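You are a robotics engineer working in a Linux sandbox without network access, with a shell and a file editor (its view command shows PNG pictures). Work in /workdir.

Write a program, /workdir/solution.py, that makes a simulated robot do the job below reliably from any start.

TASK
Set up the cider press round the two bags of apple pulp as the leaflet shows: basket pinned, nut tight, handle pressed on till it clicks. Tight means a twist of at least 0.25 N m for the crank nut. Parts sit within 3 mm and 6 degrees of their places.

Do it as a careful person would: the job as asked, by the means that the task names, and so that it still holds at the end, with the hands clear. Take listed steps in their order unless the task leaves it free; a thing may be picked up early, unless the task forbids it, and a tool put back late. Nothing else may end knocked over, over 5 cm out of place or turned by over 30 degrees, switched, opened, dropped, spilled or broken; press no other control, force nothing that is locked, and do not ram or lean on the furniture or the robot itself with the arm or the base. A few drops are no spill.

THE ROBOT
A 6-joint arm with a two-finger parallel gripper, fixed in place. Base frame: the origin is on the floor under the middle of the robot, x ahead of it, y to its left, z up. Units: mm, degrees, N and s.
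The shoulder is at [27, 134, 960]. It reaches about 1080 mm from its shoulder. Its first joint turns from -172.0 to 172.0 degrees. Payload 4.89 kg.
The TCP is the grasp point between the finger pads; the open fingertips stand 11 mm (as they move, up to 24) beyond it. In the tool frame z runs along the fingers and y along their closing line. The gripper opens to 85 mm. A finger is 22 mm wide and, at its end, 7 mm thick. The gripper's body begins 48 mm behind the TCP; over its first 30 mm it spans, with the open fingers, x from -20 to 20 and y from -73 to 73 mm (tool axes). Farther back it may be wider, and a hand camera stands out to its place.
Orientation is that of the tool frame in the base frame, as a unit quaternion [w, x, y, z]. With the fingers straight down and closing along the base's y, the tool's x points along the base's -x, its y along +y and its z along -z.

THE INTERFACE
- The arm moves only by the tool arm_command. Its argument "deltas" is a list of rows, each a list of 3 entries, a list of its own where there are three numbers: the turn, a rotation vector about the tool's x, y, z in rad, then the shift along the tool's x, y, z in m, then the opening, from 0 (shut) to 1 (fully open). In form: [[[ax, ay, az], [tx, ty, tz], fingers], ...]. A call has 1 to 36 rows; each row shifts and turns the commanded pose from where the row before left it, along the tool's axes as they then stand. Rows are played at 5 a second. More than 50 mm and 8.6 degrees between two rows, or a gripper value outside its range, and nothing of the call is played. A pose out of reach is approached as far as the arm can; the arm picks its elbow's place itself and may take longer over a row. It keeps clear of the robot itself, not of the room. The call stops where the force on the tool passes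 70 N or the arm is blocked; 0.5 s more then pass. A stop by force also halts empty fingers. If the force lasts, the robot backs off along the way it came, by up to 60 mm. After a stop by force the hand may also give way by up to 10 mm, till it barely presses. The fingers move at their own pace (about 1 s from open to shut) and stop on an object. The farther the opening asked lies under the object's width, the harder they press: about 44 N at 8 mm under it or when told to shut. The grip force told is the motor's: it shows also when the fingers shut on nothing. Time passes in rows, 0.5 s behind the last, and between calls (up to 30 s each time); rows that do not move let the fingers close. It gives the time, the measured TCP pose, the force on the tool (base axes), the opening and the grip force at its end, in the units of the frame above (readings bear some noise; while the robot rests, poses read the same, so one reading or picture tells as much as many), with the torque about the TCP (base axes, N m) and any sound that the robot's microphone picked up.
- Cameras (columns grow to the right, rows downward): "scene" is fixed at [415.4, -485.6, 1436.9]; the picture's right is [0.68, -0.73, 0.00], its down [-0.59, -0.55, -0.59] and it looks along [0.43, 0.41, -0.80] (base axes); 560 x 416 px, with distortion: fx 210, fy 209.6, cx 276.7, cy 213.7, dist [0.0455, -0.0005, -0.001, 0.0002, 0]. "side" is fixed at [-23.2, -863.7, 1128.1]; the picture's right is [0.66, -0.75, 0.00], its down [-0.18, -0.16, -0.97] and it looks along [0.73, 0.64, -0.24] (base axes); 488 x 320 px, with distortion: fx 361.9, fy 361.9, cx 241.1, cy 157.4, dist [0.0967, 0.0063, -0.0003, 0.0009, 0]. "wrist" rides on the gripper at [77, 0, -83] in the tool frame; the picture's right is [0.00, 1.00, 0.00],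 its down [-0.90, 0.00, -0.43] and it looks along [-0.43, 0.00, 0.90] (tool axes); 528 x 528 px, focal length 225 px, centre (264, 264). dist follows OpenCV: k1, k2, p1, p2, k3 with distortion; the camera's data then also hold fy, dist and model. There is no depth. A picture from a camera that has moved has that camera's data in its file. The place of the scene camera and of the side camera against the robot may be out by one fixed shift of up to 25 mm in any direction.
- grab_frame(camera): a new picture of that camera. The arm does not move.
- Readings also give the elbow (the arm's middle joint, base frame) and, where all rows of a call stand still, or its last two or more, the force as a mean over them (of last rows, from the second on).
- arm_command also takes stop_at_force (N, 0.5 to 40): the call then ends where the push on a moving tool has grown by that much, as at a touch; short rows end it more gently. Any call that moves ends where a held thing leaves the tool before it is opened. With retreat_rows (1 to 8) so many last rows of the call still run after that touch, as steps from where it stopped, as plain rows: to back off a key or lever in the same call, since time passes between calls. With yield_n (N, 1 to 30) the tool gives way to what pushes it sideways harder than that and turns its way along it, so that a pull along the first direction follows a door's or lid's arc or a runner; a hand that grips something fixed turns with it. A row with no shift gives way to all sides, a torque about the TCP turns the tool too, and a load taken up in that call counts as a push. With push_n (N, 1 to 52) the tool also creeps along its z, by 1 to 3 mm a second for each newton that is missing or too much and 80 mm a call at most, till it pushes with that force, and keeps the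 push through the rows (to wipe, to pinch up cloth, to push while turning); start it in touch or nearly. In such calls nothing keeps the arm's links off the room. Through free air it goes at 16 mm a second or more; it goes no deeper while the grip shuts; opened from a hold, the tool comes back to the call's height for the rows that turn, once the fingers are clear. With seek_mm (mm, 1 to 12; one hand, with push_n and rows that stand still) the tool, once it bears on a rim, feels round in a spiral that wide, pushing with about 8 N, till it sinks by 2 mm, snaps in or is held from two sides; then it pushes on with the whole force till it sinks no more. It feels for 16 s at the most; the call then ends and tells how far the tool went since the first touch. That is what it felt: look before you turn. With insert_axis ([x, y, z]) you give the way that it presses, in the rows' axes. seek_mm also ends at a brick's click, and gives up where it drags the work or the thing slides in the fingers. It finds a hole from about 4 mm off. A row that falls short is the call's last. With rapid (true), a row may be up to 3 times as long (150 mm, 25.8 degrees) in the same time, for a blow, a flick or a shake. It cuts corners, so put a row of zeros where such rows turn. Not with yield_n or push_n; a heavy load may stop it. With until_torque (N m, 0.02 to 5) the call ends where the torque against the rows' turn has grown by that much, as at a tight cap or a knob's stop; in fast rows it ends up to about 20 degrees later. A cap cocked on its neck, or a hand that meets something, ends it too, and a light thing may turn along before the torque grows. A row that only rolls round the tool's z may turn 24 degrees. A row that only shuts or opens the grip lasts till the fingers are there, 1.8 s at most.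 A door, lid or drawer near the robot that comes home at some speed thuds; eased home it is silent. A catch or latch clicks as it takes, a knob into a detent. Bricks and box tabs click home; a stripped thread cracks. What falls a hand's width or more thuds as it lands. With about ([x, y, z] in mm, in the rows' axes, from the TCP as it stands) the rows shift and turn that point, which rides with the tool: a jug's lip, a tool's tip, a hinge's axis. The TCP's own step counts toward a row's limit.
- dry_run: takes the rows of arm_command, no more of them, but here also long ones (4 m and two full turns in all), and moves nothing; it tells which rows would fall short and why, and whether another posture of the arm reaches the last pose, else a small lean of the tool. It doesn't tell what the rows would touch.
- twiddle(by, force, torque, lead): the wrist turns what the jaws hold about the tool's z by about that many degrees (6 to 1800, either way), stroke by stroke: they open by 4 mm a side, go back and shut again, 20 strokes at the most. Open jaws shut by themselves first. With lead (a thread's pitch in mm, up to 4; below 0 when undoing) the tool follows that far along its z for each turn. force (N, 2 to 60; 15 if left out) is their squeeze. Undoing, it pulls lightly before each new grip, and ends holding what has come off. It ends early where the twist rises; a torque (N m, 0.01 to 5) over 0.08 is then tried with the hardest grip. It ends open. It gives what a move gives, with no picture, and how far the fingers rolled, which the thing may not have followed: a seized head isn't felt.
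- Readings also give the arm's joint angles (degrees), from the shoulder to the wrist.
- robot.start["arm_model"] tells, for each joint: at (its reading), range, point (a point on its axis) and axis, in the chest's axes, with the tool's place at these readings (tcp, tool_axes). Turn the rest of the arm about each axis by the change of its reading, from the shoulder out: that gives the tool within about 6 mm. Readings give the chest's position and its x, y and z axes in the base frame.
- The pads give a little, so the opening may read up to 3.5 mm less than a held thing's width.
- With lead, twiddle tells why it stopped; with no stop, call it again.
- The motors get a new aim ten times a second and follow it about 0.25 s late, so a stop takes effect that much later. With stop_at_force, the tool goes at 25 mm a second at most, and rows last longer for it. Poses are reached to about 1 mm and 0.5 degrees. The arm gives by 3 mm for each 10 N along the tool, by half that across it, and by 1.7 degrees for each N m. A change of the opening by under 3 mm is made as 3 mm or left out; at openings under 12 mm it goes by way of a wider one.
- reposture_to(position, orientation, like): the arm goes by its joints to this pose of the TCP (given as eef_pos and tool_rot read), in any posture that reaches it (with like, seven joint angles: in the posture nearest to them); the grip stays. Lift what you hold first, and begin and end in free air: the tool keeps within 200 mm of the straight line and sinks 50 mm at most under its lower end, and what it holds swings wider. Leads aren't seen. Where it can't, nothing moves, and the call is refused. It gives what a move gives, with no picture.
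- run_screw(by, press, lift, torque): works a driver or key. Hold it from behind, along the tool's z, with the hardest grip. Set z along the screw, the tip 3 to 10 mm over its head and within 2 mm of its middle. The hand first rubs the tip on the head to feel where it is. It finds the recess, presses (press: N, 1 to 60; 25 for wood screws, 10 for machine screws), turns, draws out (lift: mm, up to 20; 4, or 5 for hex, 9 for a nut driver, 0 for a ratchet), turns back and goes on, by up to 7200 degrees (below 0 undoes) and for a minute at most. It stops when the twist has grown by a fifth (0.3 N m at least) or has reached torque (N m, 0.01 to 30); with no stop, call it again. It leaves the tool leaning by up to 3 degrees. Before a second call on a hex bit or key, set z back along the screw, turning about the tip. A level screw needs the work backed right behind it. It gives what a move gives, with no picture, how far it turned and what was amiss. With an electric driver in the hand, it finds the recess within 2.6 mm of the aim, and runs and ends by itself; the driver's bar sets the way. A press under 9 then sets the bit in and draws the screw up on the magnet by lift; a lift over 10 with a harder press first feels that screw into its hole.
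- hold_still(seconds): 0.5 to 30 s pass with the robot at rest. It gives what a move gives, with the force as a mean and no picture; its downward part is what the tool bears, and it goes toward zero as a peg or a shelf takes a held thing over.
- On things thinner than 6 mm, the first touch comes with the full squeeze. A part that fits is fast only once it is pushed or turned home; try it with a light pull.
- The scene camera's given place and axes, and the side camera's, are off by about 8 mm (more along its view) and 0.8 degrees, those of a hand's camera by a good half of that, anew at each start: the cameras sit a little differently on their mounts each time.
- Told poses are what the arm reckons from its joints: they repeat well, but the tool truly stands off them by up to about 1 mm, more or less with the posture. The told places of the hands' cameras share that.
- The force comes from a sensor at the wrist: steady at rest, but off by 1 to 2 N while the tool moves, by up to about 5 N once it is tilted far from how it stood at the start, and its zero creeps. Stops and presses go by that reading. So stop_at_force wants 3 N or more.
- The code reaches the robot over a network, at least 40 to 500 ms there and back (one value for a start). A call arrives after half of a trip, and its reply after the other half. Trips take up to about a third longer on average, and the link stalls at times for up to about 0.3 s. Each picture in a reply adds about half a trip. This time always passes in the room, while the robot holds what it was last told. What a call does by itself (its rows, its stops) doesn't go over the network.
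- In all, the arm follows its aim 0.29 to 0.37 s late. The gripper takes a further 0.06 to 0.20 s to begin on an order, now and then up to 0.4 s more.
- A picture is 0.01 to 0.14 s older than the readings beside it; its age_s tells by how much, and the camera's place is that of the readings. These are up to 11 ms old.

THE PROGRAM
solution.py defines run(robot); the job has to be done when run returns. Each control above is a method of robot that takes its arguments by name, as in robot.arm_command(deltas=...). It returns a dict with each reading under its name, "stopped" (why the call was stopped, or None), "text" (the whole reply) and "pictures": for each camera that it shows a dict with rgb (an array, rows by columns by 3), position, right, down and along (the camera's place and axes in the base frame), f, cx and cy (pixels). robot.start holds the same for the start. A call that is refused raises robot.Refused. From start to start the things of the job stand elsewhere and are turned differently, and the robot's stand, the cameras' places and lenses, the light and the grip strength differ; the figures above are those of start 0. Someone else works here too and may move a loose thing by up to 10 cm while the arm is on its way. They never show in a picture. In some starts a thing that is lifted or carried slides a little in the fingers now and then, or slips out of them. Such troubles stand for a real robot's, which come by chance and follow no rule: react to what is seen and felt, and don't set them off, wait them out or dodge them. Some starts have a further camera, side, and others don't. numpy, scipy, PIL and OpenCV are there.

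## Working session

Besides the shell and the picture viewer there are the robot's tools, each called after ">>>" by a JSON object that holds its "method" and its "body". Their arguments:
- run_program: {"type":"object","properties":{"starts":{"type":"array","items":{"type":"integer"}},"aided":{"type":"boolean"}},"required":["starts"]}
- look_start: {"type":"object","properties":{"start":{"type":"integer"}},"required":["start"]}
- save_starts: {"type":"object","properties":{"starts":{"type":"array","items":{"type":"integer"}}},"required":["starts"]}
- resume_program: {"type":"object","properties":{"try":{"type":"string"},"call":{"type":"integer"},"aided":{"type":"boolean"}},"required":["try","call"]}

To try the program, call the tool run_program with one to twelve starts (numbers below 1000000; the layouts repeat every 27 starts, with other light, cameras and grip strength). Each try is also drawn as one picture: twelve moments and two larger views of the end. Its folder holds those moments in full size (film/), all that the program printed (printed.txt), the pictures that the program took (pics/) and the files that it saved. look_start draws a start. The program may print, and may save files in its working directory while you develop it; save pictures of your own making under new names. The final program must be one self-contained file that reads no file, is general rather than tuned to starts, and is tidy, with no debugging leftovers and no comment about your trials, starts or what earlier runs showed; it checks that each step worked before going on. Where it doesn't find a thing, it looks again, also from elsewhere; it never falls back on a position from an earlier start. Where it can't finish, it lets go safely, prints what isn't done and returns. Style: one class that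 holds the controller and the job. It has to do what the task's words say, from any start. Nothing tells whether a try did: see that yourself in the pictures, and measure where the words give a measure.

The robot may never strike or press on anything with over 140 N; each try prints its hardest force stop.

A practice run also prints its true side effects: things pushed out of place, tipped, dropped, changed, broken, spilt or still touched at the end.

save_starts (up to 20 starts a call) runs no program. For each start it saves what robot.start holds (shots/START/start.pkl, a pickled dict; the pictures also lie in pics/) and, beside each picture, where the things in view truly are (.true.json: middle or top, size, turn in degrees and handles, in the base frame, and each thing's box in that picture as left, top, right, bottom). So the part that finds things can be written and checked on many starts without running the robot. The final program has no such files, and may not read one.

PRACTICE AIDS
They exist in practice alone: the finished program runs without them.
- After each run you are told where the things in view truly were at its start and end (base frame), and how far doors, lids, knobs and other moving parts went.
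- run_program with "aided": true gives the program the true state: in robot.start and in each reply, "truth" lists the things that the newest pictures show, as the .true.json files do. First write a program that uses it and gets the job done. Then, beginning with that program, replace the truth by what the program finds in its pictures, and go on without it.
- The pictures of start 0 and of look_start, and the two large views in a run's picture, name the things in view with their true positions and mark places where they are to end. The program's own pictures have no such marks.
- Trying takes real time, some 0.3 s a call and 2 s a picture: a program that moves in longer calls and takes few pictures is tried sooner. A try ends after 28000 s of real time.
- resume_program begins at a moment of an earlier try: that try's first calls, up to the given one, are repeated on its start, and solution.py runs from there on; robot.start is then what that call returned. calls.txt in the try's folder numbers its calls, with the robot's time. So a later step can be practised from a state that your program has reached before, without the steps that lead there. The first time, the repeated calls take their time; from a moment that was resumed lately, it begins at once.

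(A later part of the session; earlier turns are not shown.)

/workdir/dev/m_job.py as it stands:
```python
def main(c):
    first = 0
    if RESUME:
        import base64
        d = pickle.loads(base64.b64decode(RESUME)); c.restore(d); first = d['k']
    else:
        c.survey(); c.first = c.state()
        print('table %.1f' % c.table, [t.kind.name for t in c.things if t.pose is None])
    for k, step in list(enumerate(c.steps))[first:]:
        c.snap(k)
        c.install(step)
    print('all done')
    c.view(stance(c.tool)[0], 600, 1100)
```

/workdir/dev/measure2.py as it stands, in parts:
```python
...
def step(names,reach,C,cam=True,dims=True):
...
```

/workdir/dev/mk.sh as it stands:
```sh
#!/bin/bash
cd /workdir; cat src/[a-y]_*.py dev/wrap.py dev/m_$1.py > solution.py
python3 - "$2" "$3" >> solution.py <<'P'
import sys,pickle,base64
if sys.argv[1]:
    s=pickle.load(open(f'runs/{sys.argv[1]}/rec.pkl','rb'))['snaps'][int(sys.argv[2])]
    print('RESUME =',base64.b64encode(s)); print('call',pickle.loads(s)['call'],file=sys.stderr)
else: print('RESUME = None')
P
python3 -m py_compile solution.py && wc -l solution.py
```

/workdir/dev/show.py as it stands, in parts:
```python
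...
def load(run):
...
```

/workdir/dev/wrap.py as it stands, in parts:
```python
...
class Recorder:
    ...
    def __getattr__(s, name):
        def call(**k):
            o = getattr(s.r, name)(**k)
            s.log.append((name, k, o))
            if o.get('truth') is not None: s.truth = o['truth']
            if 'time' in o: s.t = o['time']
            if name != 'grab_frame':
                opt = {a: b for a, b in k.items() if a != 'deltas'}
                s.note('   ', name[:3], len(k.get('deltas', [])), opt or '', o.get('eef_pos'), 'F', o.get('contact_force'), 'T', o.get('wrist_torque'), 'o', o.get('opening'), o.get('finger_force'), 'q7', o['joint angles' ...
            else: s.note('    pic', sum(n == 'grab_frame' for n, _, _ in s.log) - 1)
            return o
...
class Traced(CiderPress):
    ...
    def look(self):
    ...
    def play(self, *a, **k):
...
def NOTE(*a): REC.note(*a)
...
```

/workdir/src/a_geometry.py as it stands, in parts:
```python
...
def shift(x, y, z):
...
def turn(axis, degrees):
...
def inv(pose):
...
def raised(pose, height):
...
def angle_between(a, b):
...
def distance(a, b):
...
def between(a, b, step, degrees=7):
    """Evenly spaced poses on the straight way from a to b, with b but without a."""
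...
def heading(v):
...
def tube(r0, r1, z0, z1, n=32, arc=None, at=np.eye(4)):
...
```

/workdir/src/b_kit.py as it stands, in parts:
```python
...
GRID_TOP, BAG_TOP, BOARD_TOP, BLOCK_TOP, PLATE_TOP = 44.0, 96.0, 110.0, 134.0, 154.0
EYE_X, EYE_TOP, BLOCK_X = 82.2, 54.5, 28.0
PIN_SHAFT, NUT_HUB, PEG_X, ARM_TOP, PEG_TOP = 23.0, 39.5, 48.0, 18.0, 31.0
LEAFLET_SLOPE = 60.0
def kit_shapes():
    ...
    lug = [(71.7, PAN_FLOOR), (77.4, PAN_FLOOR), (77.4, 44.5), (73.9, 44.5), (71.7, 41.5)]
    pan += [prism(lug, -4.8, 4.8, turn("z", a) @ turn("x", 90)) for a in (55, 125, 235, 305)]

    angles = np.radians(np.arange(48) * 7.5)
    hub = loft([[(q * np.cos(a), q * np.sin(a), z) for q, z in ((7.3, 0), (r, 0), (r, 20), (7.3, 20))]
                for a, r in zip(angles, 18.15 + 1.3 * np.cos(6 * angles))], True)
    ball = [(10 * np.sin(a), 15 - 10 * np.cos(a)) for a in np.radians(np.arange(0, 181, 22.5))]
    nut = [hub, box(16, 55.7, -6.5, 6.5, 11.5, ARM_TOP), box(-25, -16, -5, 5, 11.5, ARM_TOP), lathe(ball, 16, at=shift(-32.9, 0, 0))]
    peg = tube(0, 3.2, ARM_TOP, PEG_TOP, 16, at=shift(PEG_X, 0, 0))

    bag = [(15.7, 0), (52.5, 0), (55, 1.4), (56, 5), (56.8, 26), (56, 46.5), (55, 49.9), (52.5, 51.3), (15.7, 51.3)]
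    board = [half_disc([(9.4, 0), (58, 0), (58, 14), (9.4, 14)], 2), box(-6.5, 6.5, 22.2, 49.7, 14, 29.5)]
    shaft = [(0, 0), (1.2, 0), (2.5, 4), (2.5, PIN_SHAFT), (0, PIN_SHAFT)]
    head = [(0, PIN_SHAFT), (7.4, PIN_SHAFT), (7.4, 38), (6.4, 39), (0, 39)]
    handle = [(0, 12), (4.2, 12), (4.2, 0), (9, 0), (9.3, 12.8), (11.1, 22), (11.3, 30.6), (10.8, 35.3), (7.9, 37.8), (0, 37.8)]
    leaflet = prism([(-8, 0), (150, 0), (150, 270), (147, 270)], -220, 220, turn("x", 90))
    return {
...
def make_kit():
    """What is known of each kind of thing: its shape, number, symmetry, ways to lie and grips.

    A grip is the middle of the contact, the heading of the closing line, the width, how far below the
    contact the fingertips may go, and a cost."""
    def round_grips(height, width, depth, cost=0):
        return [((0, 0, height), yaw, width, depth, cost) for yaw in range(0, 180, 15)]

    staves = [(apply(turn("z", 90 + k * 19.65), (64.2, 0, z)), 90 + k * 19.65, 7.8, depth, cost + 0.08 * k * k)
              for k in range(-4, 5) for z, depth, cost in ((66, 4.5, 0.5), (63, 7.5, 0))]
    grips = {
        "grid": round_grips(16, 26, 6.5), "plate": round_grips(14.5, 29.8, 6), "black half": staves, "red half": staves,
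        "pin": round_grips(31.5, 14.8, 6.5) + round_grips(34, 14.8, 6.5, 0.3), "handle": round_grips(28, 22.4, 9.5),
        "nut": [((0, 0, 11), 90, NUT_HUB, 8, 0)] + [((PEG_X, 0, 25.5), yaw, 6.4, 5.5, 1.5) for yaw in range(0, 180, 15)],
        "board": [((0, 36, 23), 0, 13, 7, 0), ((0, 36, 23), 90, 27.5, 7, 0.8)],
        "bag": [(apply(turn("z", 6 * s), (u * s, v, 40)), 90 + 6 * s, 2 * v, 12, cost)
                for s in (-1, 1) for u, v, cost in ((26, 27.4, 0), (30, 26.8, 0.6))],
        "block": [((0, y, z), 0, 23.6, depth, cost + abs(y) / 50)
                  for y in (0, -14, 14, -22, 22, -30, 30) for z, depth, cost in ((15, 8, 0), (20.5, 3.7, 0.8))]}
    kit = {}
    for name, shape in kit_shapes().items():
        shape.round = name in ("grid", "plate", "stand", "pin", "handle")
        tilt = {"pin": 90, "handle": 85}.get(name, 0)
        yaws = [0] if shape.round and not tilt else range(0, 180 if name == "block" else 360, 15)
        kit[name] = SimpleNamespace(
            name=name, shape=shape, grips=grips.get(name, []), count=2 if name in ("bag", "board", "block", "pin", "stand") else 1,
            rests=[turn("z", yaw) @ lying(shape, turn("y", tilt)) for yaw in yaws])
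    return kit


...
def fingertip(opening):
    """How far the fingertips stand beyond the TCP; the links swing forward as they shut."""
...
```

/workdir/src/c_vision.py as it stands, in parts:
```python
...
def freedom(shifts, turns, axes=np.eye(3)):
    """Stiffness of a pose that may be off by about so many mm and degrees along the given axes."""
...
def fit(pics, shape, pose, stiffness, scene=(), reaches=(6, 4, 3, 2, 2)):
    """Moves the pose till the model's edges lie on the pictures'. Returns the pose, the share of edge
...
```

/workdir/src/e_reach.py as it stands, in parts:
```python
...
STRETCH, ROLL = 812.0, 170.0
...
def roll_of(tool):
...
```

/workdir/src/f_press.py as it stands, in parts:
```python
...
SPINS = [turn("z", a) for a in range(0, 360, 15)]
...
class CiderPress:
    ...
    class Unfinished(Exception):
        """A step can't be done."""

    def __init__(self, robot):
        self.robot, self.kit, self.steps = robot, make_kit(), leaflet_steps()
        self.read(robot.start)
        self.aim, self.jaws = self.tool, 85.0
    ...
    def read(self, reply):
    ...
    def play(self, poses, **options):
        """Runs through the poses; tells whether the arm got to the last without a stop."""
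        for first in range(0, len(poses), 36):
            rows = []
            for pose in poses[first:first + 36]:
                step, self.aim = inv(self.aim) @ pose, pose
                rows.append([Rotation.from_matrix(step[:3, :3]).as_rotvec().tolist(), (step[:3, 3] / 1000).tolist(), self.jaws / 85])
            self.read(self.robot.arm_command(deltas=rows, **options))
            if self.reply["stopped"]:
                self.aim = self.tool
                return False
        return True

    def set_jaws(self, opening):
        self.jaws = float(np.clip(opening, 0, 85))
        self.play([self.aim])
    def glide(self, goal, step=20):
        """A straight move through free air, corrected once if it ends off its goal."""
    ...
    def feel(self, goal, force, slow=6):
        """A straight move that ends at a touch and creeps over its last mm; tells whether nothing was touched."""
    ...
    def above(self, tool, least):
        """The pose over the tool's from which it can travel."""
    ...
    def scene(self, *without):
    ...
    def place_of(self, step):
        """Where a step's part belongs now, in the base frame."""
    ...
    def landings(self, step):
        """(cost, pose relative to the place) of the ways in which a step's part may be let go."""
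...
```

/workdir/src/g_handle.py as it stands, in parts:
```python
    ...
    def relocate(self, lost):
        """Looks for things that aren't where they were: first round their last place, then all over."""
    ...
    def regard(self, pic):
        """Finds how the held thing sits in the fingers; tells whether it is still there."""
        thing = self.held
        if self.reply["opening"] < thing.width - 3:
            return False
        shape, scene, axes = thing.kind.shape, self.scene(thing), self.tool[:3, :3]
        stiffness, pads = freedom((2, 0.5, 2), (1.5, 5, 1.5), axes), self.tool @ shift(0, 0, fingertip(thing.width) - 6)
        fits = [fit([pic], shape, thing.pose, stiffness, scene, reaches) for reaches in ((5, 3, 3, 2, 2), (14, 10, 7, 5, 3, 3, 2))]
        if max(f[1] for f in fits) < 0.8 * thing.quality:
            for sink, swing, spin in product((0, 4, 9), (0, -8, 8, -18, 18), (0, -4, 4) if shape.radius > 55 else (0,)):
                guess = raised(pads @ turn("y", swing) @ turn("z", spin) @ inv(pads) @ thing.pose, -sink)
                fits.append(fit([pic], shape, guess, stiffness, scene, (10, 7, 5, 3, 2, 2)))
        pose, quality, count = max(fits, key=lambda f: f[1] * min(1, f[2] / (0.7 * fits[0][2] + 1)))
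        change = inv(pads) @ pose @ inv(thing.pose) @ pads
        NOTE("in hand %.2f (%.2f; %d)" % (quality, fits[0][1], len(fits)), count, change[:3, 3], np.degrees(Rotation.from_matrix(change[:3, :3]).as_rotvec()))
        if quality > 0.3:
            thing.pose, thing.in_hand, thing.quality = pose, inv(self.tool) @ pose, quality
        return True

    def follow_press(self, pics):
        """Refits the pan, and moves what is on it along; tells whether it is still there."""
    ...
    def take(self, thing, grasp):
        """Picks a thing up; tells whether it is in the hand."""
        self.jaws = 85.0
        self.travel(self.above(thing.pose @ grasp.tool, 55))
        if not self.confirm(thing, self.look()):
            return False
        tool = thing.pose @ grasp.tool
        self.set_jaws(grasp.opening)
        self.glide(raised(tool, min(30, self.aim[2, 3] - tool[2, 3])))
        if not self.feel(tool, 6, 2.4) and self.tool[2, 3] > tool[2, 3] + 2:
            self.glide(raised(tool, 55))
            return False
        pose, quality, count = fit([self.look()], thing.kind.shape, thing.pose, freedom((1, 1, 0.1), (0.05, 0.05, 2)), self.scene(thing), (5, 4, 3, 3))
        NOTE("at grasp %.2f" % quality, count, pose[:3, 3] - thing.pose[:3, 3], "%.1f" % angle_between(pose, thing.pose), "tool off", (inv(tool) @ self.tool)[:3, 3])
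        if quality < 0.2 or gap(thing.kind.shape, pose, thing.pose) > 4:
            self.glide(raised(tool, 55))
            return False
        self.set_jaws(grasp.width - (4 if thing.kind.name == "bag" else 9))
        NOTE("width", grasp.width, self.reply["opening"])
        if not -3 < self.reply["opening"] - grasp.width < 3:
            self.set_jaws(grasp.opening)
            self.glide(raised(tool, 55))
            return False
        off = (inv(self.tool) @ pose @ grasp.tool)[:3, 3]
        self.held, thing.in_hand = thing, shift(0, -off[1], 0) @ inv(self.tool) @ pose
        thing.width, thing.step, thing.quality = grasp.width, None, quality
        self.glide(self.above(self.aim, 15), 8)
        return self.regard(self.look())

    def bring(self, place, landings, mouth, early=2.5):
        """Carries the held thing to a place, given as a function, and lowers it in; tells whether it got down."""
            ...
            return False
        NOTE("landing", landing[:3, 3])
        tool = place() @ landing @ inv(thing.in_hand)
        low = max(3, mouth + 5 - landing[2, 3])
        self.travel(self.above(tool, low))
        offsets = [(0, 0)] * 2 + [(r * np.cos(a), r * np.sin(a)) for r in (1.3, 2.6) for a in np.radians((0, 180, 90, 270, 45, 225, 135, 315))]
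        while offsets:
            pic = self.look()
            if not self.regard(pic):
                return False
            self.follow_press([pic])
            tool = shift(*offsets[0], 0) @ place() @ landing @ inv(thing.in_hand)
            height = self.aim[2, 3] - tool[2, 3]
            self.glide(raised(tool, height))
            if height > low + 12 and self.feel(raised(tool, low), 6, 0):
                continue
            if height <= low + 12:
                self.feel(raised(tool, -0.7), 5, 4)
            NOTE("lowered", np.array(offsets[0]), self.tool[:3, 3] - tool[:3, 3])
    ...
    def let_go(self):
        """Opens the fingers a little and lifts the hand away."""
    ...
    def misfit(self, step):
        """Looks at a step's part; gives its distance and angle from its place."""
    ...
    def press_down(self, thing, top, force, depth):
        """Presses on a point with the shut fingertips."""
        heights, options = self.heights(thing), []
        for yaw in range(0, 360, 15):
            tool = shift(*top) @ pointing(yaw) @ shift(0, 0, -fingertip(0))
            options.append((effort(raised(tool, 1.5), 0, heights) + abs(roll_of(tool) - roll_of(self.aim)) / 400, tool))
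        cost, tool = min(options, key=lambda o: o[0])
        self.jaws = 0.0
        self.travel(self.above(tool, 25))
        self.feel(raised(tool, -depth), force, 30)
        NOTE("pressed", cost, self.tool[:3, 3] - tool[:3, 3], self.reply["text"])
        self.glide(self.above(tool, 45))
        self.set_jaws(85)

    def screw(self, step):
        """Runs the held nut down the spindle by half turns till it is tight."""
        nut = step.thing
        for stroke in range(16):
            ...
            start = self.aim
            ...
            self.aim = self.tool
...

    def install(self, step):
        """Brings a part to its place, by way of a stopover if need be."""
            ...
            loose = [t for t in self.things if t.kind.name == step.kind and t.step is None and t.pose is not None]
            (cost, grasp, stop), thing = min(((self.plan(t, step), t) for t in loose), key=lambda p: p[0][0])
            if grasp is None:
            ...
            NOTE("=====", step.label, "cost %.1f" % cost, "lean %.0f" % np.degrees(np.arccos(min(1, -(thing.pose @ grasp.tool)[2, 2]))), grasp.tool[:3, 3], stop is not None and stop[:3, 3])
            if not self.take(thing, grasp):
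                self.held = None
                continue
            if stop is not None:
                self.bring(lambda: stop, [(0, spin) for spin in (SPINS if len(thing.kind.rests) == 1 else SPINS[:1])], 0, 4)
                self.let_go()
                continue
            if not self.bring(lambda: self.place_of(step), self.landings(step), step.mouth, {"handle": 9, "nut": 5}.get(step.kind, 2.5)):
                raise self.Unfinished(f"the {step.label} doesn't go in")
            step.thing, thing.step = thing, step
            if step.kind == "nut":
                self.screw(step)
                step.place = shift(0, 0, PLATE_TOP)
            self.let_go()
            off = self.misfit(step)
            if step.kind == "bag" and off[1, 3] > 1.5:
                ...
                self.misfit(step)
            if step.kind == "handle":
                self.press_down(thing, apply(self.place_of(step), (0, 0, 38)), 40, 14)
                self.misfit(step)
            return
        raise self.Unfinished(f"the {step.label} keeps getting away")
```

```bash
cd /workdir && cut -c1-190 runs/012_start41/log.txt | sed 's/stopped in row/STOP/; s/: the force on the tool changed.*//' | awk 'NR>30' | grep -v "arm [0-9]*  .* F .* o 4[0-9]\.[0-9] 0\.[01] " | head -150
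```

```text
 20 617.3     arm 1  [554.8, -172.6, 815.0] F [-0.7, -0.5, 0.0] T [0.08, -0.09, 0.02] o 53.2 0.0 q7 -4.1  
 21 618.7     arm 3  [553.6, -172.3, 790.2] F [-0.4, -0.1, -0.1] T [0.02, -0.04, 0.02] o 53.2 0.1 q7 -4.2  
 22 621.1     arm 8 {'stop_at_force': 6} [553.9, -172.5, 759.8] F [-0.7, 0.1, -0.3] T [-0.03, -0.09, 0.02] o 53.2 0.1 q7 -4.2  
 23 621.1     pic 5
 23 621.1 at grasp 0.56 266 [-0.1  0.   0. ] 0.1 tool off [ 0.  -0.5 -0.7]
 24 622.8     arm 1  [553.8, -172.5, 759.8] F [-0.5, -0.2, -0.3] T [0.05, -0.09, 0.01] o 40.0 24.2 q7 -4.2  
 24 622.8 width 39.5 40.0
 25 624.2     arm 3  [553.7, -172.2, 775.2] F [-1.1, -0.4, -2.9] T [0.07, -0.15, 0.01] o 40.0 23.6 q7 -4.2  
 26 624.2     pic 6
 26 624.2 in hand 0.49 (0.49; 2) 228 [ 0.1  0.  -0.2] [0.  0.5 0.2]
 26 624.2 landing [0. 0. 0.]
 27 630.0     arm 23  [762.5, -236.1, 945.8] F [-0.3, -0.7, -2.4] T [0.1, -0.04, 0.0] o 40.0 24.0 q7 -120.5  
 28 630.0     pic 7
 28 630.0 in hand 0.51 (0.51; 2) 228 [ 0.2 -0.  -0.2] [ 0.2 -0.1  0.2]
 28 630.0 pan 0.60 375 [-0.7  0.7  0. ] 0.21
 29 631.6     arm 2  [761.9, -236.8, 946.3] F [-0.5, -0.4, -2.7] T [0.06, -0.05, 0.01] o 40.0 24.1 q7 -121.0  
 30 633.6     arm 6 {'stop_at_force': 5} [761.6, -236.2, 929.1] F [0.0, 0.0, -2.0] T [0.01, 0.0, 0.02] o 40.0 23.6 q7 -121.0  
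 30 633.6 lowered [0 0] [-0.6 -0.1  0.5]
 31 640.0     arm 28 {'push_n': 5, 'until_torque': 0.3} [762.0, -235.9, 923.3] F [1.9, 1.7, 2.3] T [-0.03, -0.06, 0.06] o 40.0 24.6 q7 160.1  
 31 640.0 stroke 0 280.7262829985187 [-0.2  0.2 -4.6] z 163.7 001, 1.0]]
 36 649.5     arm 1  [762.2, -236.2, 925.2] F [-0.2, 2.7, 0.2] T [0.05, -0.08, 0.02] o 40.0 22.9 q7 -19.7  
 37 653.7     arm 17 {'push_n': 5, 'until_torque': 0.3} [762.7, -236.1, 924.1] F [1.2, 2.1, 5.0] T [0.1, -0.02, 0.05] o 40.0 22.9 q7 160.2  
 37 653.7 stroke 1 179.9123954537012 [ 0.7 -0.2 -0.7] z 164.5 01, 0.0001, 1.0]]
 42 663.0     arm 1  [762.4, -235.8, 925.9] F [-0.3, 0.6, -0.8] T [0.03, -0.06, 0.0] o 40.0 22.9 q7 -19.9  
 43 667.3     arm 17 {'push_n': 5, 'until_torque': 0.3} [762.4, -235.9, 924.5] F [-1.4, 0.7, 5.4] T [0.08, 0.04, 0.05] o 40.0 23.1 q7 160.4  
 43 667.3 stroke 2 179.8276992401839 [-0.3  0.2 -1.1] z 164.9 02, 0.0001, 1.0]]
 48 676.6     arm 1  [762.6, -235.8, 926.6] F [-0.6, -3.0, -0.7] T [0.04, -0.01, 0.02] o 40.0 23.1 q7 -19.3  
 49 680.8     arm 17 {'push_n': 5, 'until_torque': 0.3} [762.1, -235.8, 925.4] F [-0.2, -0.8, 3.6] T [0.03, 0.08, 0.03] o 40.0 23.3 q7 159.9  
 49 680.8 stroke 3 179.67273034105085 [-0.3  0.1 -0.6] z 165.8 0.0, 1.0]]
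 52 687.3     arm 4  [762.3, -235.6, 924.6] F [-0.3, -0.7, -0.1] T [0.11, -0.04, 0.01] o 49.6 0.2 q7 -19.8  
 54 690.2     arm 1  [762.6, -235.7, 926.7] F [-0.1, -0.6, 0.0] T [0.03, 0.01, 0.02] o 40.0 23.3 q7 -20.2  
 55 694.6     arm 18 {'push_n': 5, 'until_torque': 0.3} [762.2, -235.7, 925.2] F [-0.1, 0.3, 5.7] T [0.04, 0.09, 0.06] o 40.0 23.1 q7 159.7  
 55 694.6 stroke 4 180 [ 0.1  0.1 -1.7] z 165.6 02, 0.0001, 1.0]]
 60 703.8     arm 1  [762.6, -235.6, 926.7] F [0.1, 0.1, -0.3] T [-0.03, 0.02, 0.01] o 40.0 23.2 q7 -20.2  
 61 708.2     arm 18 {'push_n': 5, 'until_torque': 0.3} [762.2, -235.6, 924.8] F [-0.1, 0.0, 3.7] T [0.05, 0.06, 0.05] o 40.0 23.8 q7 159.7  
 61 708.2 stroke 5 180 [ 0.   0.1 -1.9] z 165.2 0.0, 1.0]]
 66 716.9     arm 1  [762.6, -235.6, 926.2] F [-0.7, -0.8, -0.3] T [0.07, 0.02, 0.01] o 40.0 22.9 q7 -20.3  
 67 721.3     arm 18 {'push_n': 5, 'until_torque': 0.3} [762.0, -235.5, 924.3] F [-1.7, 1.0, 4.7] T [-0.09, 0.13, 0.06] o 40.0 23.4 q7 159.7  
 67 721.3 stroke 6 180 [-0.2  0.1 -2. ] z 164.7 02, 0.0001, 1.0]]
 72 730.7     arm 1  [761.6, -235.5, 926.6] F [-0.9, -0.5, -0.5] T [-0.07, -0.11, 0.01] o 40.0 22.9 q7 -20.6  
 73 735.1     arm 18 {'push_n': 5, 'until_torque': 0.3} [762.8, -235.5, 924.6] F [1.1, -2.8, 2.8] T [0.05, -0.13, 0.06] o 40.0 22.9 q7 159.5  
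 73 735.1 stroke 7 180 [ 0.8  0.  -1.2] z 165.0 0]]
 78 744.4     arm 1  [762.3, -235.4, 926.5] F [-0.7, -1.1, -0.3] T [0.04, -0.07, 0.01] o 40.0 23.2 q7 -20.3  
 79 748.8     arm 18 {'push_n': 5, 'until_torque': 0.3} [762.3, -235.4, 924.1] F [-1.2, 0.0, 4.8] T [-0.01, 0.05, 0.06] o 40.0 22.8 q7 159.5  
 79 748.8 stroke 8 180 [-0.5  0.1 -2. ] z 164.5 02, 0.0001, 1.0]]
 84 758.4     arm 1  [762.6, -235.2, 925.6] F [0.4, 0.0, 0.3] T [-0.19, 0.0, -0.02] o 40.0 23.2 q7 -20.3  
 85 762.8     arm 18 {'push_n': 5, 'until_torque': 0.3} [762.5, -235.4, 923.3] F [-1.0, 0.2, 3.6] T [0.05, 0.06, 0.07] o 39.6 23.3 q7 159.6  
 85 762.8 stroke 9 180 [ 0.2  0.  -2.3] z 163.7 0.0, 1.0]]
 90 771.6     arm 1  [762.2, -235.5, 924.8] F [-0.6, 0.2, -0.2] T [0.1, -0.06, 0.03] o 39.6 22.9 q7 -20.3  
 91 776.0     arm 18 {'push_n': 5, 'until_torque': 0.3} [762.2, -235.2, 922.5] F [-0.9, 0.3, 5.6] T [-0.04, 0.08, 0.06] o 38.8 21.3 q7 159.8  
 91 776.0 stroke 10 180 [-0.3  0.2 -2.3] z 162.9 02, 0.0001, 1.0]]
 96 785.3     arm 1  [762.5, -235.1, 923.7] F [0.3, -0.4, 0.0] T [0.12, -0.03, 0.0] o 38.8 20.5 q7 -20.5  
 97 789.2     arm 18 {'push_n': 5, 'until_torque': 0.3} [762.0, -235.4, 921.8] F [-0.1, -0.4, 0.2] T [0.17, 0.06, -0.46] o 38.8 26.1 q7 124.0 STOP 16: the torque grew by the amount
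 97 789.2 stroke 11 180 [-0.2 -0.2 -2.2] z 162.2 0]]
STOP 16: the torque grew by the amount asked; the commanded pose is now the measured one
102 797.5     arm 1  [762.0, -235.4, 966.4] F [-1.0, 0.0, -0.8] T [0.02, -0.12, 0.0] o 85.2 0.1 q7 124.3  
103 797.5     pic 8
103 797.5 pan 0.59 407 [ 0.9 -0.5  0. ] -0.28
103 797.5 misfit crank nut 0.19 249 [ 0.6 -0.1  8.1] [  1.8   2.  130.5]
103 797.5 ===== crank handle cost 2.0 lean 40 [-15.5  -0.   38.4] False
104 804.7     arm 28  [786.6, -66.3, 816.1] F [0.2, 1.3, 0.3] T [-0.16, 0.06, -0.06] o 85.2 0.0 q7 -15.9  
105 804.7     pic 9
105 804.7 confirm handle 0.80 0.59 88 0.9
106 806.8     arm 1  [786.6, -66.3, 816.4] F [0.2, 1.1, 0.3] T [-0.14, 0.06, -0.04] o 36.7 0.2 q7 -15.9  
107 808.2     arm 3  [787.1, -65.4, 791.1] F [0.3, 1.2, -0.3] T [-0.14, 0.01, -0.06] o 36.7 0.1 q7 -15.8  
108 810.7     arm 8 {'stop_at_force': 6} [787.9, -65.8, 761.4] F [0.7, 1.2, -0.4] T [-0.16, 0.06, -0.06] o 36.7 0.0 q7 -15.9  
109 810.7     pic 10
109 810.7 at grasp 0.56 65 [ 0.4 -0.1  0. ] 0.0 tool off [ 0.1 -0.4  0.4]
110 813.0     arm 1  [787.8, -65.8, 761.6] F [0.8, 1.5, -0.1] T [-0.17, 0.11, -0.08] o 22.8 25.7 q7 -15.9  
110 813.0 width 22.4 22.8
111 814.5     arm 3  [787.6, -65.9, 775.8] F [1.2, 0.3, -0.4] T [-0.04, 0.12, 0.01] o 22.8 26.2 q7 -15.9  
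112 814.5     pic 11
112 814.5 in hand 0.75 (0.75; 2) 33 [ 0.  -0.1 -0.7] [ 0.  -0.6  0. ]
112 814.5 landing [0. 0. 0.]
113 819.2     arm 18  [722.8, -268.7, 979.5] F [2.8, 0.0, -2.5] T [0.23, 0.42, 0.26] o 22.8 25.1 q7 29.2  
114 819.2     pic 12
114 819.2 in hand 0.65 (0.65; 2) 25 [-0.5 -0.1 -0.1] [-0.1  1.4 -0.1]
114 819.2 pan 0.60 138 [-0.6  0.5  0. ] 0.15
115 820.8     arm 2  [722.9, -268.5, 979.5] F [2.6, -0.1, -3.0] T [0.28, 0.39, 0.25] o 22.8 25.3 q7 29.8  
116 823.2     arm 8 {'stop_at_force': 5} [722.0, -269.0, 951.8] F [2.2, -0.5, -2.1] T [0.22, 0.34, 0.2] o 22.8 25.3 q7 29.8  
116 823.2 lowered [0 0] [-0.1 -0.1 -1.1]
117 825.1     arm 1  [722.0, -269.0, 951.9] F [2.1, -0.6, -2.3] T [0.27, 0.32, 0.19] o 28.4 0.0 q7 29.8  
118 826.9     arm 5  [722.1, -268.8, 971.5] F [2.8, -0.8, -1.9] T [0.25, 0.39, 0.24] o 28.4 0.0 q7 29.8  
119 828.4     arm 3  [722.4, -267.9, 996.6] F [2.3, -0.7, -2.3] T [0.28, 0.33, 0.19] o 28.4 0.0 q7 29.9  
120 830.2     arm 1  [722.0, -268.2, 996.5] F [2.2, -0.4, -2.3] T [0.24, 0.33, 0.2] o 85.2 0.0 q7 29.8  
121 830.2     pic 13
121 830.2 pan 0.66 370 [-0.5  0.7  0. ] 0.12
121 830.2 misfit crank handle 0.36 58 [-0.7  0.5 -1.2] [   0.1    0.  -105.3]
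122 833.1     arm 8  [718.5, -254.3, 1002.4] F [-0.5, -0.5, -0.5] T [0.07, -0.08, 0.02] o 0.0 20.2 q7 28.4  
123 839.3     arm 27 {'stop_at_force': 40} [718.1, -254.9, 961.9] F [-0.1, 0.1, -0.1] T [-0.02, 0.0, 0.02] o 0.0 20.1 q7 28.4  
123 839.3 pressed 0.02028661597117605 [ -0.2   0.5 -15. ] time: 839.3
eef_pos: [718.1, -254.9, 961.9]
tool_rot: [-0.002, 0.503, 0.864, -0.002]
contact_force: [-0.1, 0.1, -0.1]
wrist_torque: [-0.02, 0.0, 0.02]
opening: 0.0
finger_force: 20.1
joint angles: [-32.0, 31.2, 0.0, 76.4, 107.5, 90.2, 28.4]
elbow: [251.1, -110.9, 1322.9]
joints allow a turn about the tool's z of: [140.0, -200.0]
chest position: [-0.2, 0.0, 960.1]
chest axes: [[1.0, 0.0, 0.0], [0.0, 1.0, 0.0], [0.0, 0.0, 1.0]]
124 841.0     arm 4  [718.5, -254.7, 1021.1] F [-0.2, 0.4, -0.8] T [-0.04, -0.02, 0.0] o 0.0 20.4 q7 28.4  
125 843.2     arm 1  [718.5, -254.7, 1021.0] F [-0.3, 0.3, -0.9] T [-0.04, -0.04, -0.01] o 85.2 0.1 q7 28.4  
126 843.2     pic 14
126 843.2 pan 0.70 376 [0.8 0.1 0. ] 0.03
126 843.2 misfit crank handle 0.22 77 [-0.5  1.4 -1.2] [   0.2    0.  -105.3]
127 846.2     arm 9  [620.2, -215.4, 1099.5] F [-0.2, 0.1, -0.8] T [-0.01, -0.01, 0.01] o 85.2 0.0 q7 -12.5  
128 846.2     pic 15
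```

View /workdir/runs/012_start41/film.png

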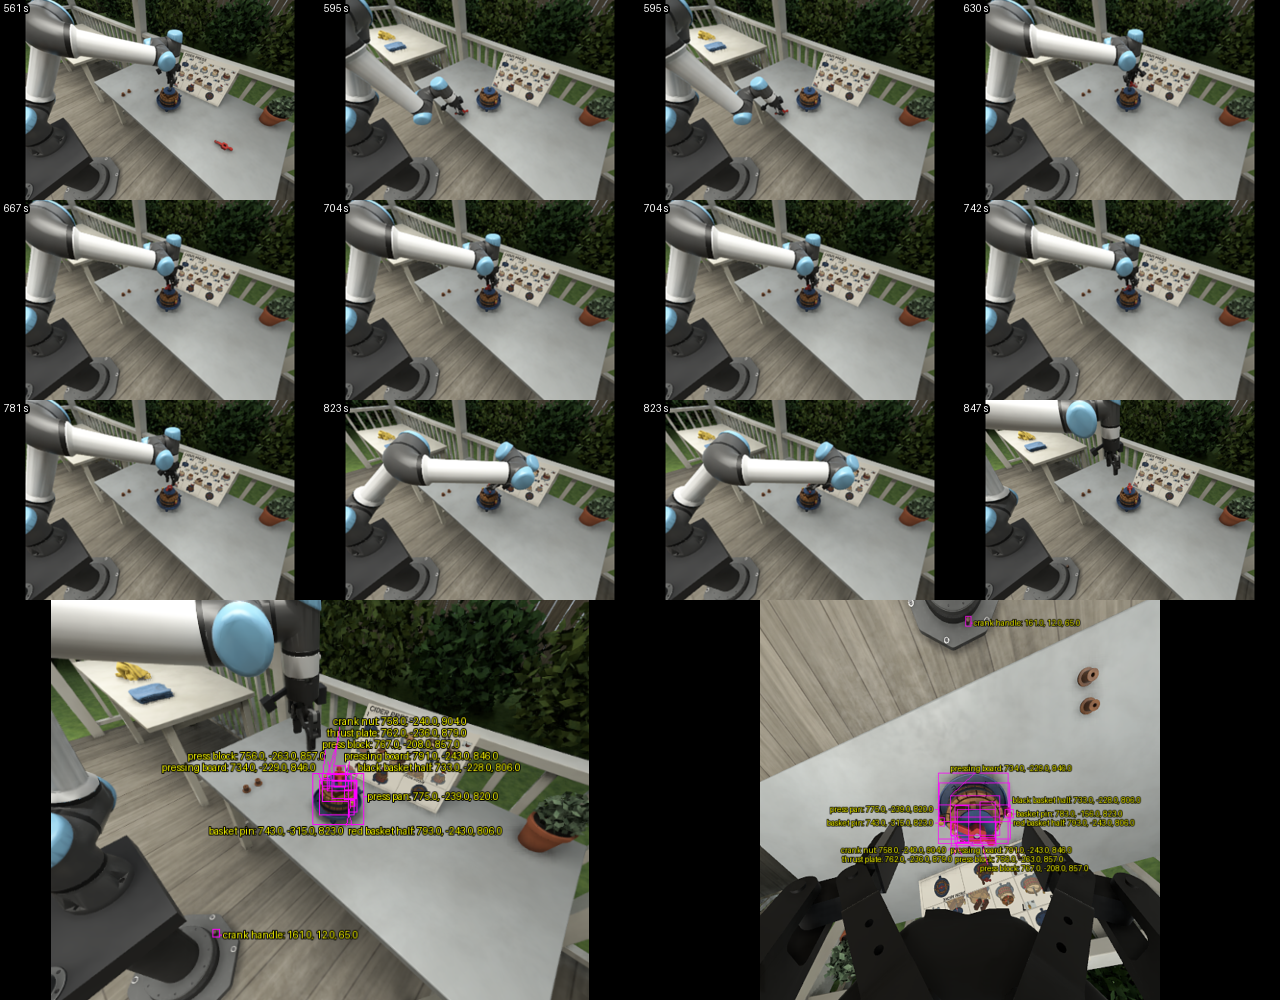

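```bash
cd /workdir && grep -A6 "^ 97 " runs/012_start41/log.txt | cut -c1-150 | grep arm | head -5; python3 - <<'E'
def sub(f,a,b):
    s=open(f).read(); assert s.count(a)==1,(f,a,s.count(a)); open(f,'w').write(s.replace(a,b))
s=open('src/g_handle.py').read()
a=s.index('    def screw(self'); b=s.index('    def install(self')
s=s[:a]+'''    def regrip_nut(self, nut, height):
        """Opens, lifts the hand over the crank, turns back by half turns and takes the hub again."""
        back = 180 * int((roll_of(self.aim) + ROLL) / 180)
        nut.pose = shift(*self.pan.pose[:2, 3], self.table + height) @ turn("z", heading((self.tool @ nut.in_hand)[:, 0]) + back)
        low = nut.pose @ inv(nut.in_hand)
        self.set_jaws(nut.width + 12)
        high = raised(low, 33)
        self.play(between(self.aim, high @ turn("z", back), 17) + [high @ turn("z", a) for a in range(back - 20, -1, -20)] + [high])
        self.feel(low, 8, 0)
        self.set_jaws(nut.width - 12)

    def screw(self, step):
        """Runs the held nut down the spindle by half turns till it is tight."""
        nut, height = step.thing, None
        for stroke in range(20):
            start, span = self.aim, 160 - roll_of(self.aim)
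            pace = 4 if height is not None and height < PLATE_TOP + 2.5 else 12
            poses = [start @ turn("z", a) for a in np.linspace(0, span, math.ceil(span / pace) + 1)[1:]]
            free = self.play(poses, push_n=5, until_torque=0.15)
            self.aim = self.tool
            height = (self.tool @ nut.in_hand)[2, 3] - self.table
            NOTE("stroke", stroke, span, self.tool[:3, 3] - start[:3, 3], "z %.1f" % height, self.reply["text"].split("chest axes")[1][70:])
            if not free:
                for _ in range(14):
                    self.play([self.aim @ turn("z", 2)])
                    if self.reply["wrist_torque"][2] > 0.6:
                        break
                return
            self.regrip_nut(nut, max(height, PLATE_TOP))

    def find_crank(self, step):
        """Finds which way the crank of the seated nut points."""
        nut, pic = step.thing, self.look()
        self.follow_press([pic])
        seat, stiffness = shift(*self.pan.pose[:2, 3], self.table + PLATE_TOP), freedom((0.5, 0.5, 1), (0.05, 0.05, 10))
        fits = [fit([pic], nut.kind.shape, seat @ turn("z", heading(nut.pose[:, 0]) + a), stiffness, self.scene(nut), (8, 5, 4, 3, 2, 2))
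                for a in range(-32, 33, 8)]
        pose, quality, count = max(fits, key=lambda f: f[1])
        NOTE("crank %.2f" % quality, count, (inv(self.pan.pose) @ pose)[:3, 3], heading(pose[:, 0]), heading(nut.pose[:, 0]))
        nut.pose = pose

'''+s[b:]
s=s.replace('''            self.let_go()
            off = self.misfit(step)
''','''            if step.kind == "handle":
                for force in (8, 15, 25):
                    self.feel(raised(self.aim, -12), force, 12)
                    NOTE("handle at", (inv(self.place_of(step)) @ self.tool @ thing.in_hand)[:3, 3], self.reply["text"].split("chest axes")[1][70:])
            self.let_go()
            if step.kind == "nut":
                self.find_crank(step)
                return
            off = self.misfit(step)
''')
open('src/g_handle.py','w').write(s)
sub('src/b_kit.py','39.5, 48.0, 18.0, 31.0','39.5, 48.3, 18.0, 31.5')
sub('src/b_kit.py','peg = tube(0, 3.2,','peg = tube(0, 3.9,')
sub('src/b_kit.py','yaw, 6.4, 5.5, 1.5)','yaw, 7.8, 5.5, 1.5)')
sub('src/b_kit.py','(0, 0, 11), 90, NUT_HUB, 8, 0)','(0, 0, 11), 90, NUT_HUB, 9, 0)')
sub('dev/m_job.py',"        c.install(step)\n","        c.install(step)\n")
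sub('dev/wrap.py',"o.get('stopped') or '', o.get('sound') or o.get('sounds') or '')","(o.get('stopped') or '')[11:45], *[l for l in o.get('text', '').split('chest axes')[-1].split('\\n')[1:] if not l.startswith('stopped in')])")
sub('dev/wrap.py',"o.get('eef_pos'), 'F', o.get('contact_force'), 'T', o.get('wrist_torque'),","*o.get('eef_pos'), 'F', *o.get('contact_force'), 'T', o.get('wrist_torque')[2],")
E
sed -i 's/, self.reply\["text"\].split("chest axes")\[1\]\[70:\])/)/; s/, self.reply\["text"\])/)/' src/g_handle.py
dev/mk.sh job 010_start41 12
```

```text
 97 789.2     arm 18 {'push_n': 5, 'until_torque': 0.3} [762.0, -235.4, 921.8] F [-0.1, -0.4, 0.2] T [0.17, 0.06, -0.46] o 38.8 26.1 q7 124.0 stopped 
 98 791.3     arm 1  [762.0, -235.5, 921.8] F [-0.2, -0.7, 0.2] T [0.11, -0.03, 0.01] o 45.6 0.1 q7 122.7  
 99 793.1     arm 5  [762.0, -235.4, 942.1] F [-0.4, -0.2, -1.5] T [0.03, -0.05, 0.01] o 45.6 0.1 q7 122.7  
100 794.4     arm 2  [762.0, -235.3, 942.0] F [-0.3, 0.2, -0.5] T [-0.02, -0.03, 0.01] o 45.6 0.1 q7 124.4  
101 795.8     arm 3  [761.9, -235.4, 966.4] F [-0.9, 0.1, -0.9] T [0.0, -0.13, 0.0] o 45.6 0.0 q7 124.3  
1460 solution.pycall 320
```

>>> {"method": "resume_program", "body": {"try": "010_start41", "call": 319, "aided": true}}

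```text
start 41: the program ran to its end; ended at 629 s after 28 calls; force stops 0; side effects: none; picture: runs/013_start41/film.png
truly, at the start (base frame, mm): press pan middle [775.0, -239.0, 820.0], turned 76.0 degrees; drain grid middle [827.0, -501.0, 746.0], turned 80.0 degrees; apple pulp bag middle [656.0, -28.0, 761.0], turned -69.0 degrees; apple pulp bag middle [590.0, -671.0, 761.0], turned -10.0 degrees; black basket half middle [940.0, 76.0, 770.0], turned -104.0 degrees; red basket half middle [561.0, -227.0, 770.0], turned -75.0 degrees; basket pin middle [780.0, 10.0, 743.0], turned -67.0 degrees; basket pin middle [582.0, 216.0, 743.0], turned 165.0 degrees; pressing board middle [590.0, -472.0, 750.0], turned -84.0 degrees; pressing board middle [700.0, -535.0, 750.0], turned 107.0 degrees; press block middle [527.0, -481.0, 747.0], turned 3.0 degrees; press block middle [853.0, -647.0, 747.0], turned 92.0 degrees; thrust plate middle [662.0, 235.0, 745.0], turned -170.0 degrees; crank nut middle [724.0, -687.0, 750.0], turned 101.0 degrees; crank handle middle [805.0, -66.0, 746.0], turned 0.0 degrees
truly, at the end (base frame, mm): press pan middle [775.0, -239.0, 820.0], turned 76.0 degrees; apple pulp bag middle [733.0, -228.0, 805.0], turned 75.0 degrees; black basket half middle [734.0, -229.0, 806.0], turned 76.0 degrees; red basket half middle [793.0, -243.0, 806.0], turned -104.0 degrees; basket pin middle [743.0, -315.0, 823.0], turned 164.0 degrees; pressing board middle [791.0, -243.0, 846.0], turned -104.0 degrees; pressing board middle [734.0, -229.0, 846.0], turned 76.0 degrees; press block middle [756.0, -263.0, 857.0], turned 76.0 degrees; press block middle [767.0, -208.0, 857.0], turned 76.0 degrees; thrust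 plate middle [762.0, -236.0, 879.0], turned 144.0 degrees; crank nut middle [625.0, -178.0, 753.0], turned -139.0 degrees; crank handle middle [805.0, -66.0, 746.0], turned 0.0 degrees; leaflet middle [1072.0, -313.0, 868.0], turned -83.0 degrees
Traceback (most recent call last):
  File "solution.py", line 1443, in run
    try: main(c)
         ~~~~^^^
  File "solution.py", line 1457, in main
    c.install(step)
    ~~~~~~~~~^^^^^^
  File "solution.py", line 1372, in install
    raise self.Unfinished(f"the {step.label} doesn't go in")
<run_path>.CiderPress.Unfinished: the crank nut doesn't go in
real 70 cpu 24 calls 29 pics 8
```

```bash
cd /workdir && tail -12 runs/013_start41/log.txt | cut -c1-250; python3 - <<'E'
import pickle
r=pickle.load(open('/workdir/runs/013_start41/rec.pkl','rb'))
print(r['log'][27][2]['text'].split('chest axes')[1])
E
S=500 python3 dev/show.py 013_start41 6 7
```

```text
 21 618.9     arm 3  553.8 -173.0 788.6 F -0.5 -0.4 0.7 T 0.02 o 53.2 0.1 q7 -3.9 
 22 621.3     arm 8 {'stop_at_force': 6} 554.0 -173.2 758.8 F -0.5 -0.1 -0.1 T 0.01 o 53.2 0.1 q7 -3.9 
 23 621.3     pic 5
 23 621.3 at grasp 0.61 266 [-0.1  0.1  0. ] 0.0 tool off [-0.5 -0.5 -0.3]
 24 623.0     arm 1  554.0 -173.2 758.9 F -0.6 -0.4 -0.3 T 0.01 o 40.0 24.2 q7 -3.9 
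 24 623.0 width 39.5 40.0
 25 624.4     arm 3  553.2 -173.1 774.4 F -0.6 -0.8 -1.0 T 0.01 o 40.0 23.5 q7 -3.9 
 26 624.4     pic 6
 26 624.4 in hand 0.52 (0.21; 17) 262 [ 1.3  0.1 14.1] [-0.2  2.2 -0.7]
 26 624.4 landing [0. 0. 0.]
 27 629.0     arm 22  704.7 -218.3 937.1 F -0.5 -0.1 -0.7 T 0.0 o 30.4 0.0 q7 -87.5 row 16: the held thing left the to heard: thud
 28 629.0     pic 7
: [[1.0, 0.0, -0.0001], [0.0, 1.0, 0.0], [0.0001, 0.0, 1.0]]
heard: thud
stopped in row 16: the held thing left the tool; the commanded pose is now the measured one
```

View /workdir/tmp/s1.png

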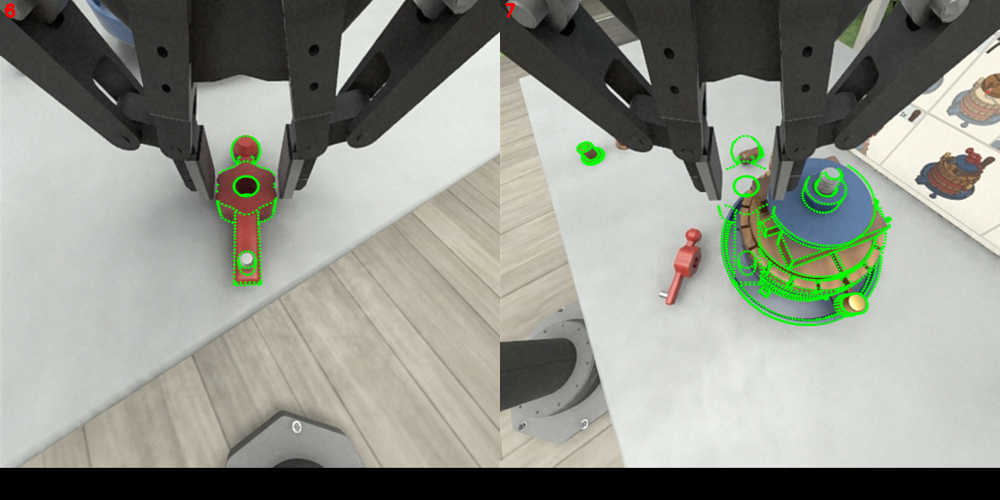

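```bash
cd /workdir && for d in runs/010_*; do echo $d $(grep -c "in hand" $d/log.txt) $(grep -c relocate $d/log.txt); grep "in hand" $d/log.txt | tr -d '[]' | awk '{m=0; for(i=7;i<=9;i++) if($i>2||$i<-2) m=1; for(i=10;i<=12;i++) if($i>4||$i<-4) m=1; if(m||$5<0.35) print "   ",$0}'; done
python3 - <<'E'
def sub(f,a,b):
    s=open(f).read(); assert s.count(a)==1,(f,a,s.count(a)); open(f,'w').write(s.replace(a,b))
f='src/g_handle.py'
sub(f,'''        self.glide(self.above(self.aim, 15), 8)
        return self.regard(self.look())
''','''        gripped = thing.in_hand
        self.glide(self.above(self.aim, 15), 8)
        if not self.regard(self.look()):
            return False
        pads = shift(0, 0, fingertip(grasp.width) - 6)
        slid = inv(pads) @ thing.in_hand @ inv(gripped) @ pads
        if distance(slid, np.eye(4)) > 3.5 or angle_between(slid, np.eye(4)) > 9:
            NOTE("put back")
            self.put_down(pose)
            return False
        return True

    def put_down(self, pose):
        """Sets the held thing on the table."""
        spins = SPINS if len(self.held.kind.rests) == 1 else SPINS[:1]
        self.bring(lambda: pose, [(0, spin) for spin in spins], 0, 4)
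        self.let_go()
''')
sub(f,'''            if not self.take(thing, grasp):
                self.held = None
                continue
            if stop is not None:
                self.bring(lambda: stop, [(0, spin) for spin in (SPINS if len(thing.kind.rests) == 1 else SPINS[:1])], 0, 4)
                self.let_go()
                continue
            if not self.bring(lambda: self.place_of(step), self.landings(step), step.mouth, {"handle": 9, "nut": 5}.get(step.kind, 2.5)):
                raise self.Unfinished(f"the {step.label} doesn't go in")
''','''            try:
                if not self.take(thing, grasp):
                    continue
                if stop is not None:
                    self.put_down(stop)
                    continue
                if not self.bring(lambda: self.place_of(step), self.landings(step), step.mouth, {"handle": 9, "nut": 5}.get(step.kind, 2.5)):
                    raise self.Unfinished(f"the {step.label} doesn't go in")
            except self.Slipped:
                NOTE("SLIPPED", thing.kind.name, (self.tool @ thing.in_hand)[:3, 3])
                print("slipped", thing.kind.name, end="; ")
                self.held, thing.pose = None, self.tool @ thing.in_hand
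                self.relocate([thing])
                continue
''')
sub(f,'''            (cost, grasp, stop), thing = min(''','''            if not loose:
                raise self.Unfinished(f"the {step.label} isn't to be found")
            (cost, grasp, stop), thing = min(''')
sub(f,'''        """Finds how the held thing sits in the fingers; tells whether it is still there."""
        thing = self.held
        if self.reply["opening"] < thing.width - 3:
            return False
''','''        """Finds how the held thing sits in the fingers."""
        thing = self.held
''')
sub(f,'''inv(self.tool) @ pose, quality
        return True
''','''inv(self.tool) @ pose, quality
''')
sub(f,'''        if not self.regard(self.look()):
            return False
''','''        self.regard(self.look())
''')
sub(f,'''            if not self.regard(pic):
                return False
''','''            self.regard(pic)
''')
sub(f,'''        self.set_jaws(nut.width + 12)
''','''        self.held = None
        self.set_jaws(nut.width + 12)
''')
sub(f,'''        self.set_jaws(nut.width - 12)
''','''        self.set_jaws(nut.width - 12)
        self.held = nut
''')
f='src/f_press.py'
sub(f,'''        """A step can't be done."""
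''','''        """A step can't be done."""

    class Slipped(Exception):
        """The held thing has left the fingers."""
''')
sub(f,'''            if self.reply["stopped"]:
                self.aim = self.tool
                return False
''','''            if self.reply["stopped"]:
                self.aim = self.tool
            if self.held is not None and self.reply["opening"] < self.held.width - 3.5:
                raise self.Slipped
            if self.reply["stopped"]:
                return False
''')
E
dev/mk.sh job 010_start41 12
```

```text
runs/010_start36 31 0
runs/010_start39 10 0
    129 223.6 in hand 0.22 538 -0.6 -1.5 -0.6 -0.7 -0.4  0.9
    132 231.7 in hand 0.23 540 -0.5 -1.3 -0.6 -0.3 -0.5  0.7
runs/010_start40 27 1
runs/010_start41 31 0
1485 solution.pycall 320
```

>>> {"method": "resume_program", "body": {"try": "010_start41", "call": 319, "aided": true}}

```text
start 41: the program ran to its end; ended at 932 s after 141 calls; force stops 0; side effects: none; picture: runs/014_start41/film.png
truly, at the start (base frame, mm): press pan middle [775.0, -239.0, 820.0], turned 76.0 degrees; drain grid middle [827.0, -501.0, 746.0], turned 80.0 degrees; apple pulp bag middle [656.0, -28.0, 761.0], turned -69.0 degrees; apple pulp bag middle [590.0, -671.0, 761.0], turned -10.0 degrees; black basket half middle [940.0, 76.0, 770.0], turned -104.0 degrees; red basket half middle [561.0, -227.0, 770.0], turned -75.0 degrees; basket pin middle [780.0, 10.0, 743.0], turned -67.0 degrees; basket pin middle [582.0, 216.0, 743.0], turned 165.0 degrees; pressing board middle [590.0, -472.0, 750.0], turned -84.0 degrees; pressing board middle [700.0, -535.0, 750.0], turned 107.0 degrees; press block middle [527.0, -481.0, 747.0], turned 3.0 degrees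; press block middle [853.0, -647.0, 747.0], turned 92.0 degrees; thrust plate middle [662.0, 235.0, 745.0], turned -170.0 degrees; crank nut middle [724.0, -687.0, 750.0], turned 101.0 degrees; crank handle middle [805.0, -66.0, 746.0], turned 0.0 degrees
truly, at the end (base frame, mm): press pan middle [777.0, -240.0, 820.0], turned 76.0 degrees; black basket half middle [734.0, -229.0, 806.0], turned 76.0 degrees; red basket half middle [794.0, -244.0, 806.0], turned -104.0 degrees; basket pin middle [744.0, -315.0, 823.0], turned 164.0 degrees; basket pin middle [784.0, -156.0, 823.0], turned 1.0 degrees; pressing board middle [792.0, -244.0, 846.0], turned -104.0 degrees; pressing board middle [735.0, -229.0, 846.0], turned 76.0 degrees; press block middle [757.0, -264.0, 857.0], turned 76.0 degrees; press block middle [768.0, -208.0, 857.0], turned 76.0 degrees; thrust plate middle [763.0, -236.0, 879.0], turned 144.0 degrees; crank nut middle [759.0, -241.0, 904.0], turned -137.0 degrees; crank handle middle [889.0, -32.0, 746.0], turned 148.0 degrees
all done
real 727 cpu 26 calls 142 pics 16
```

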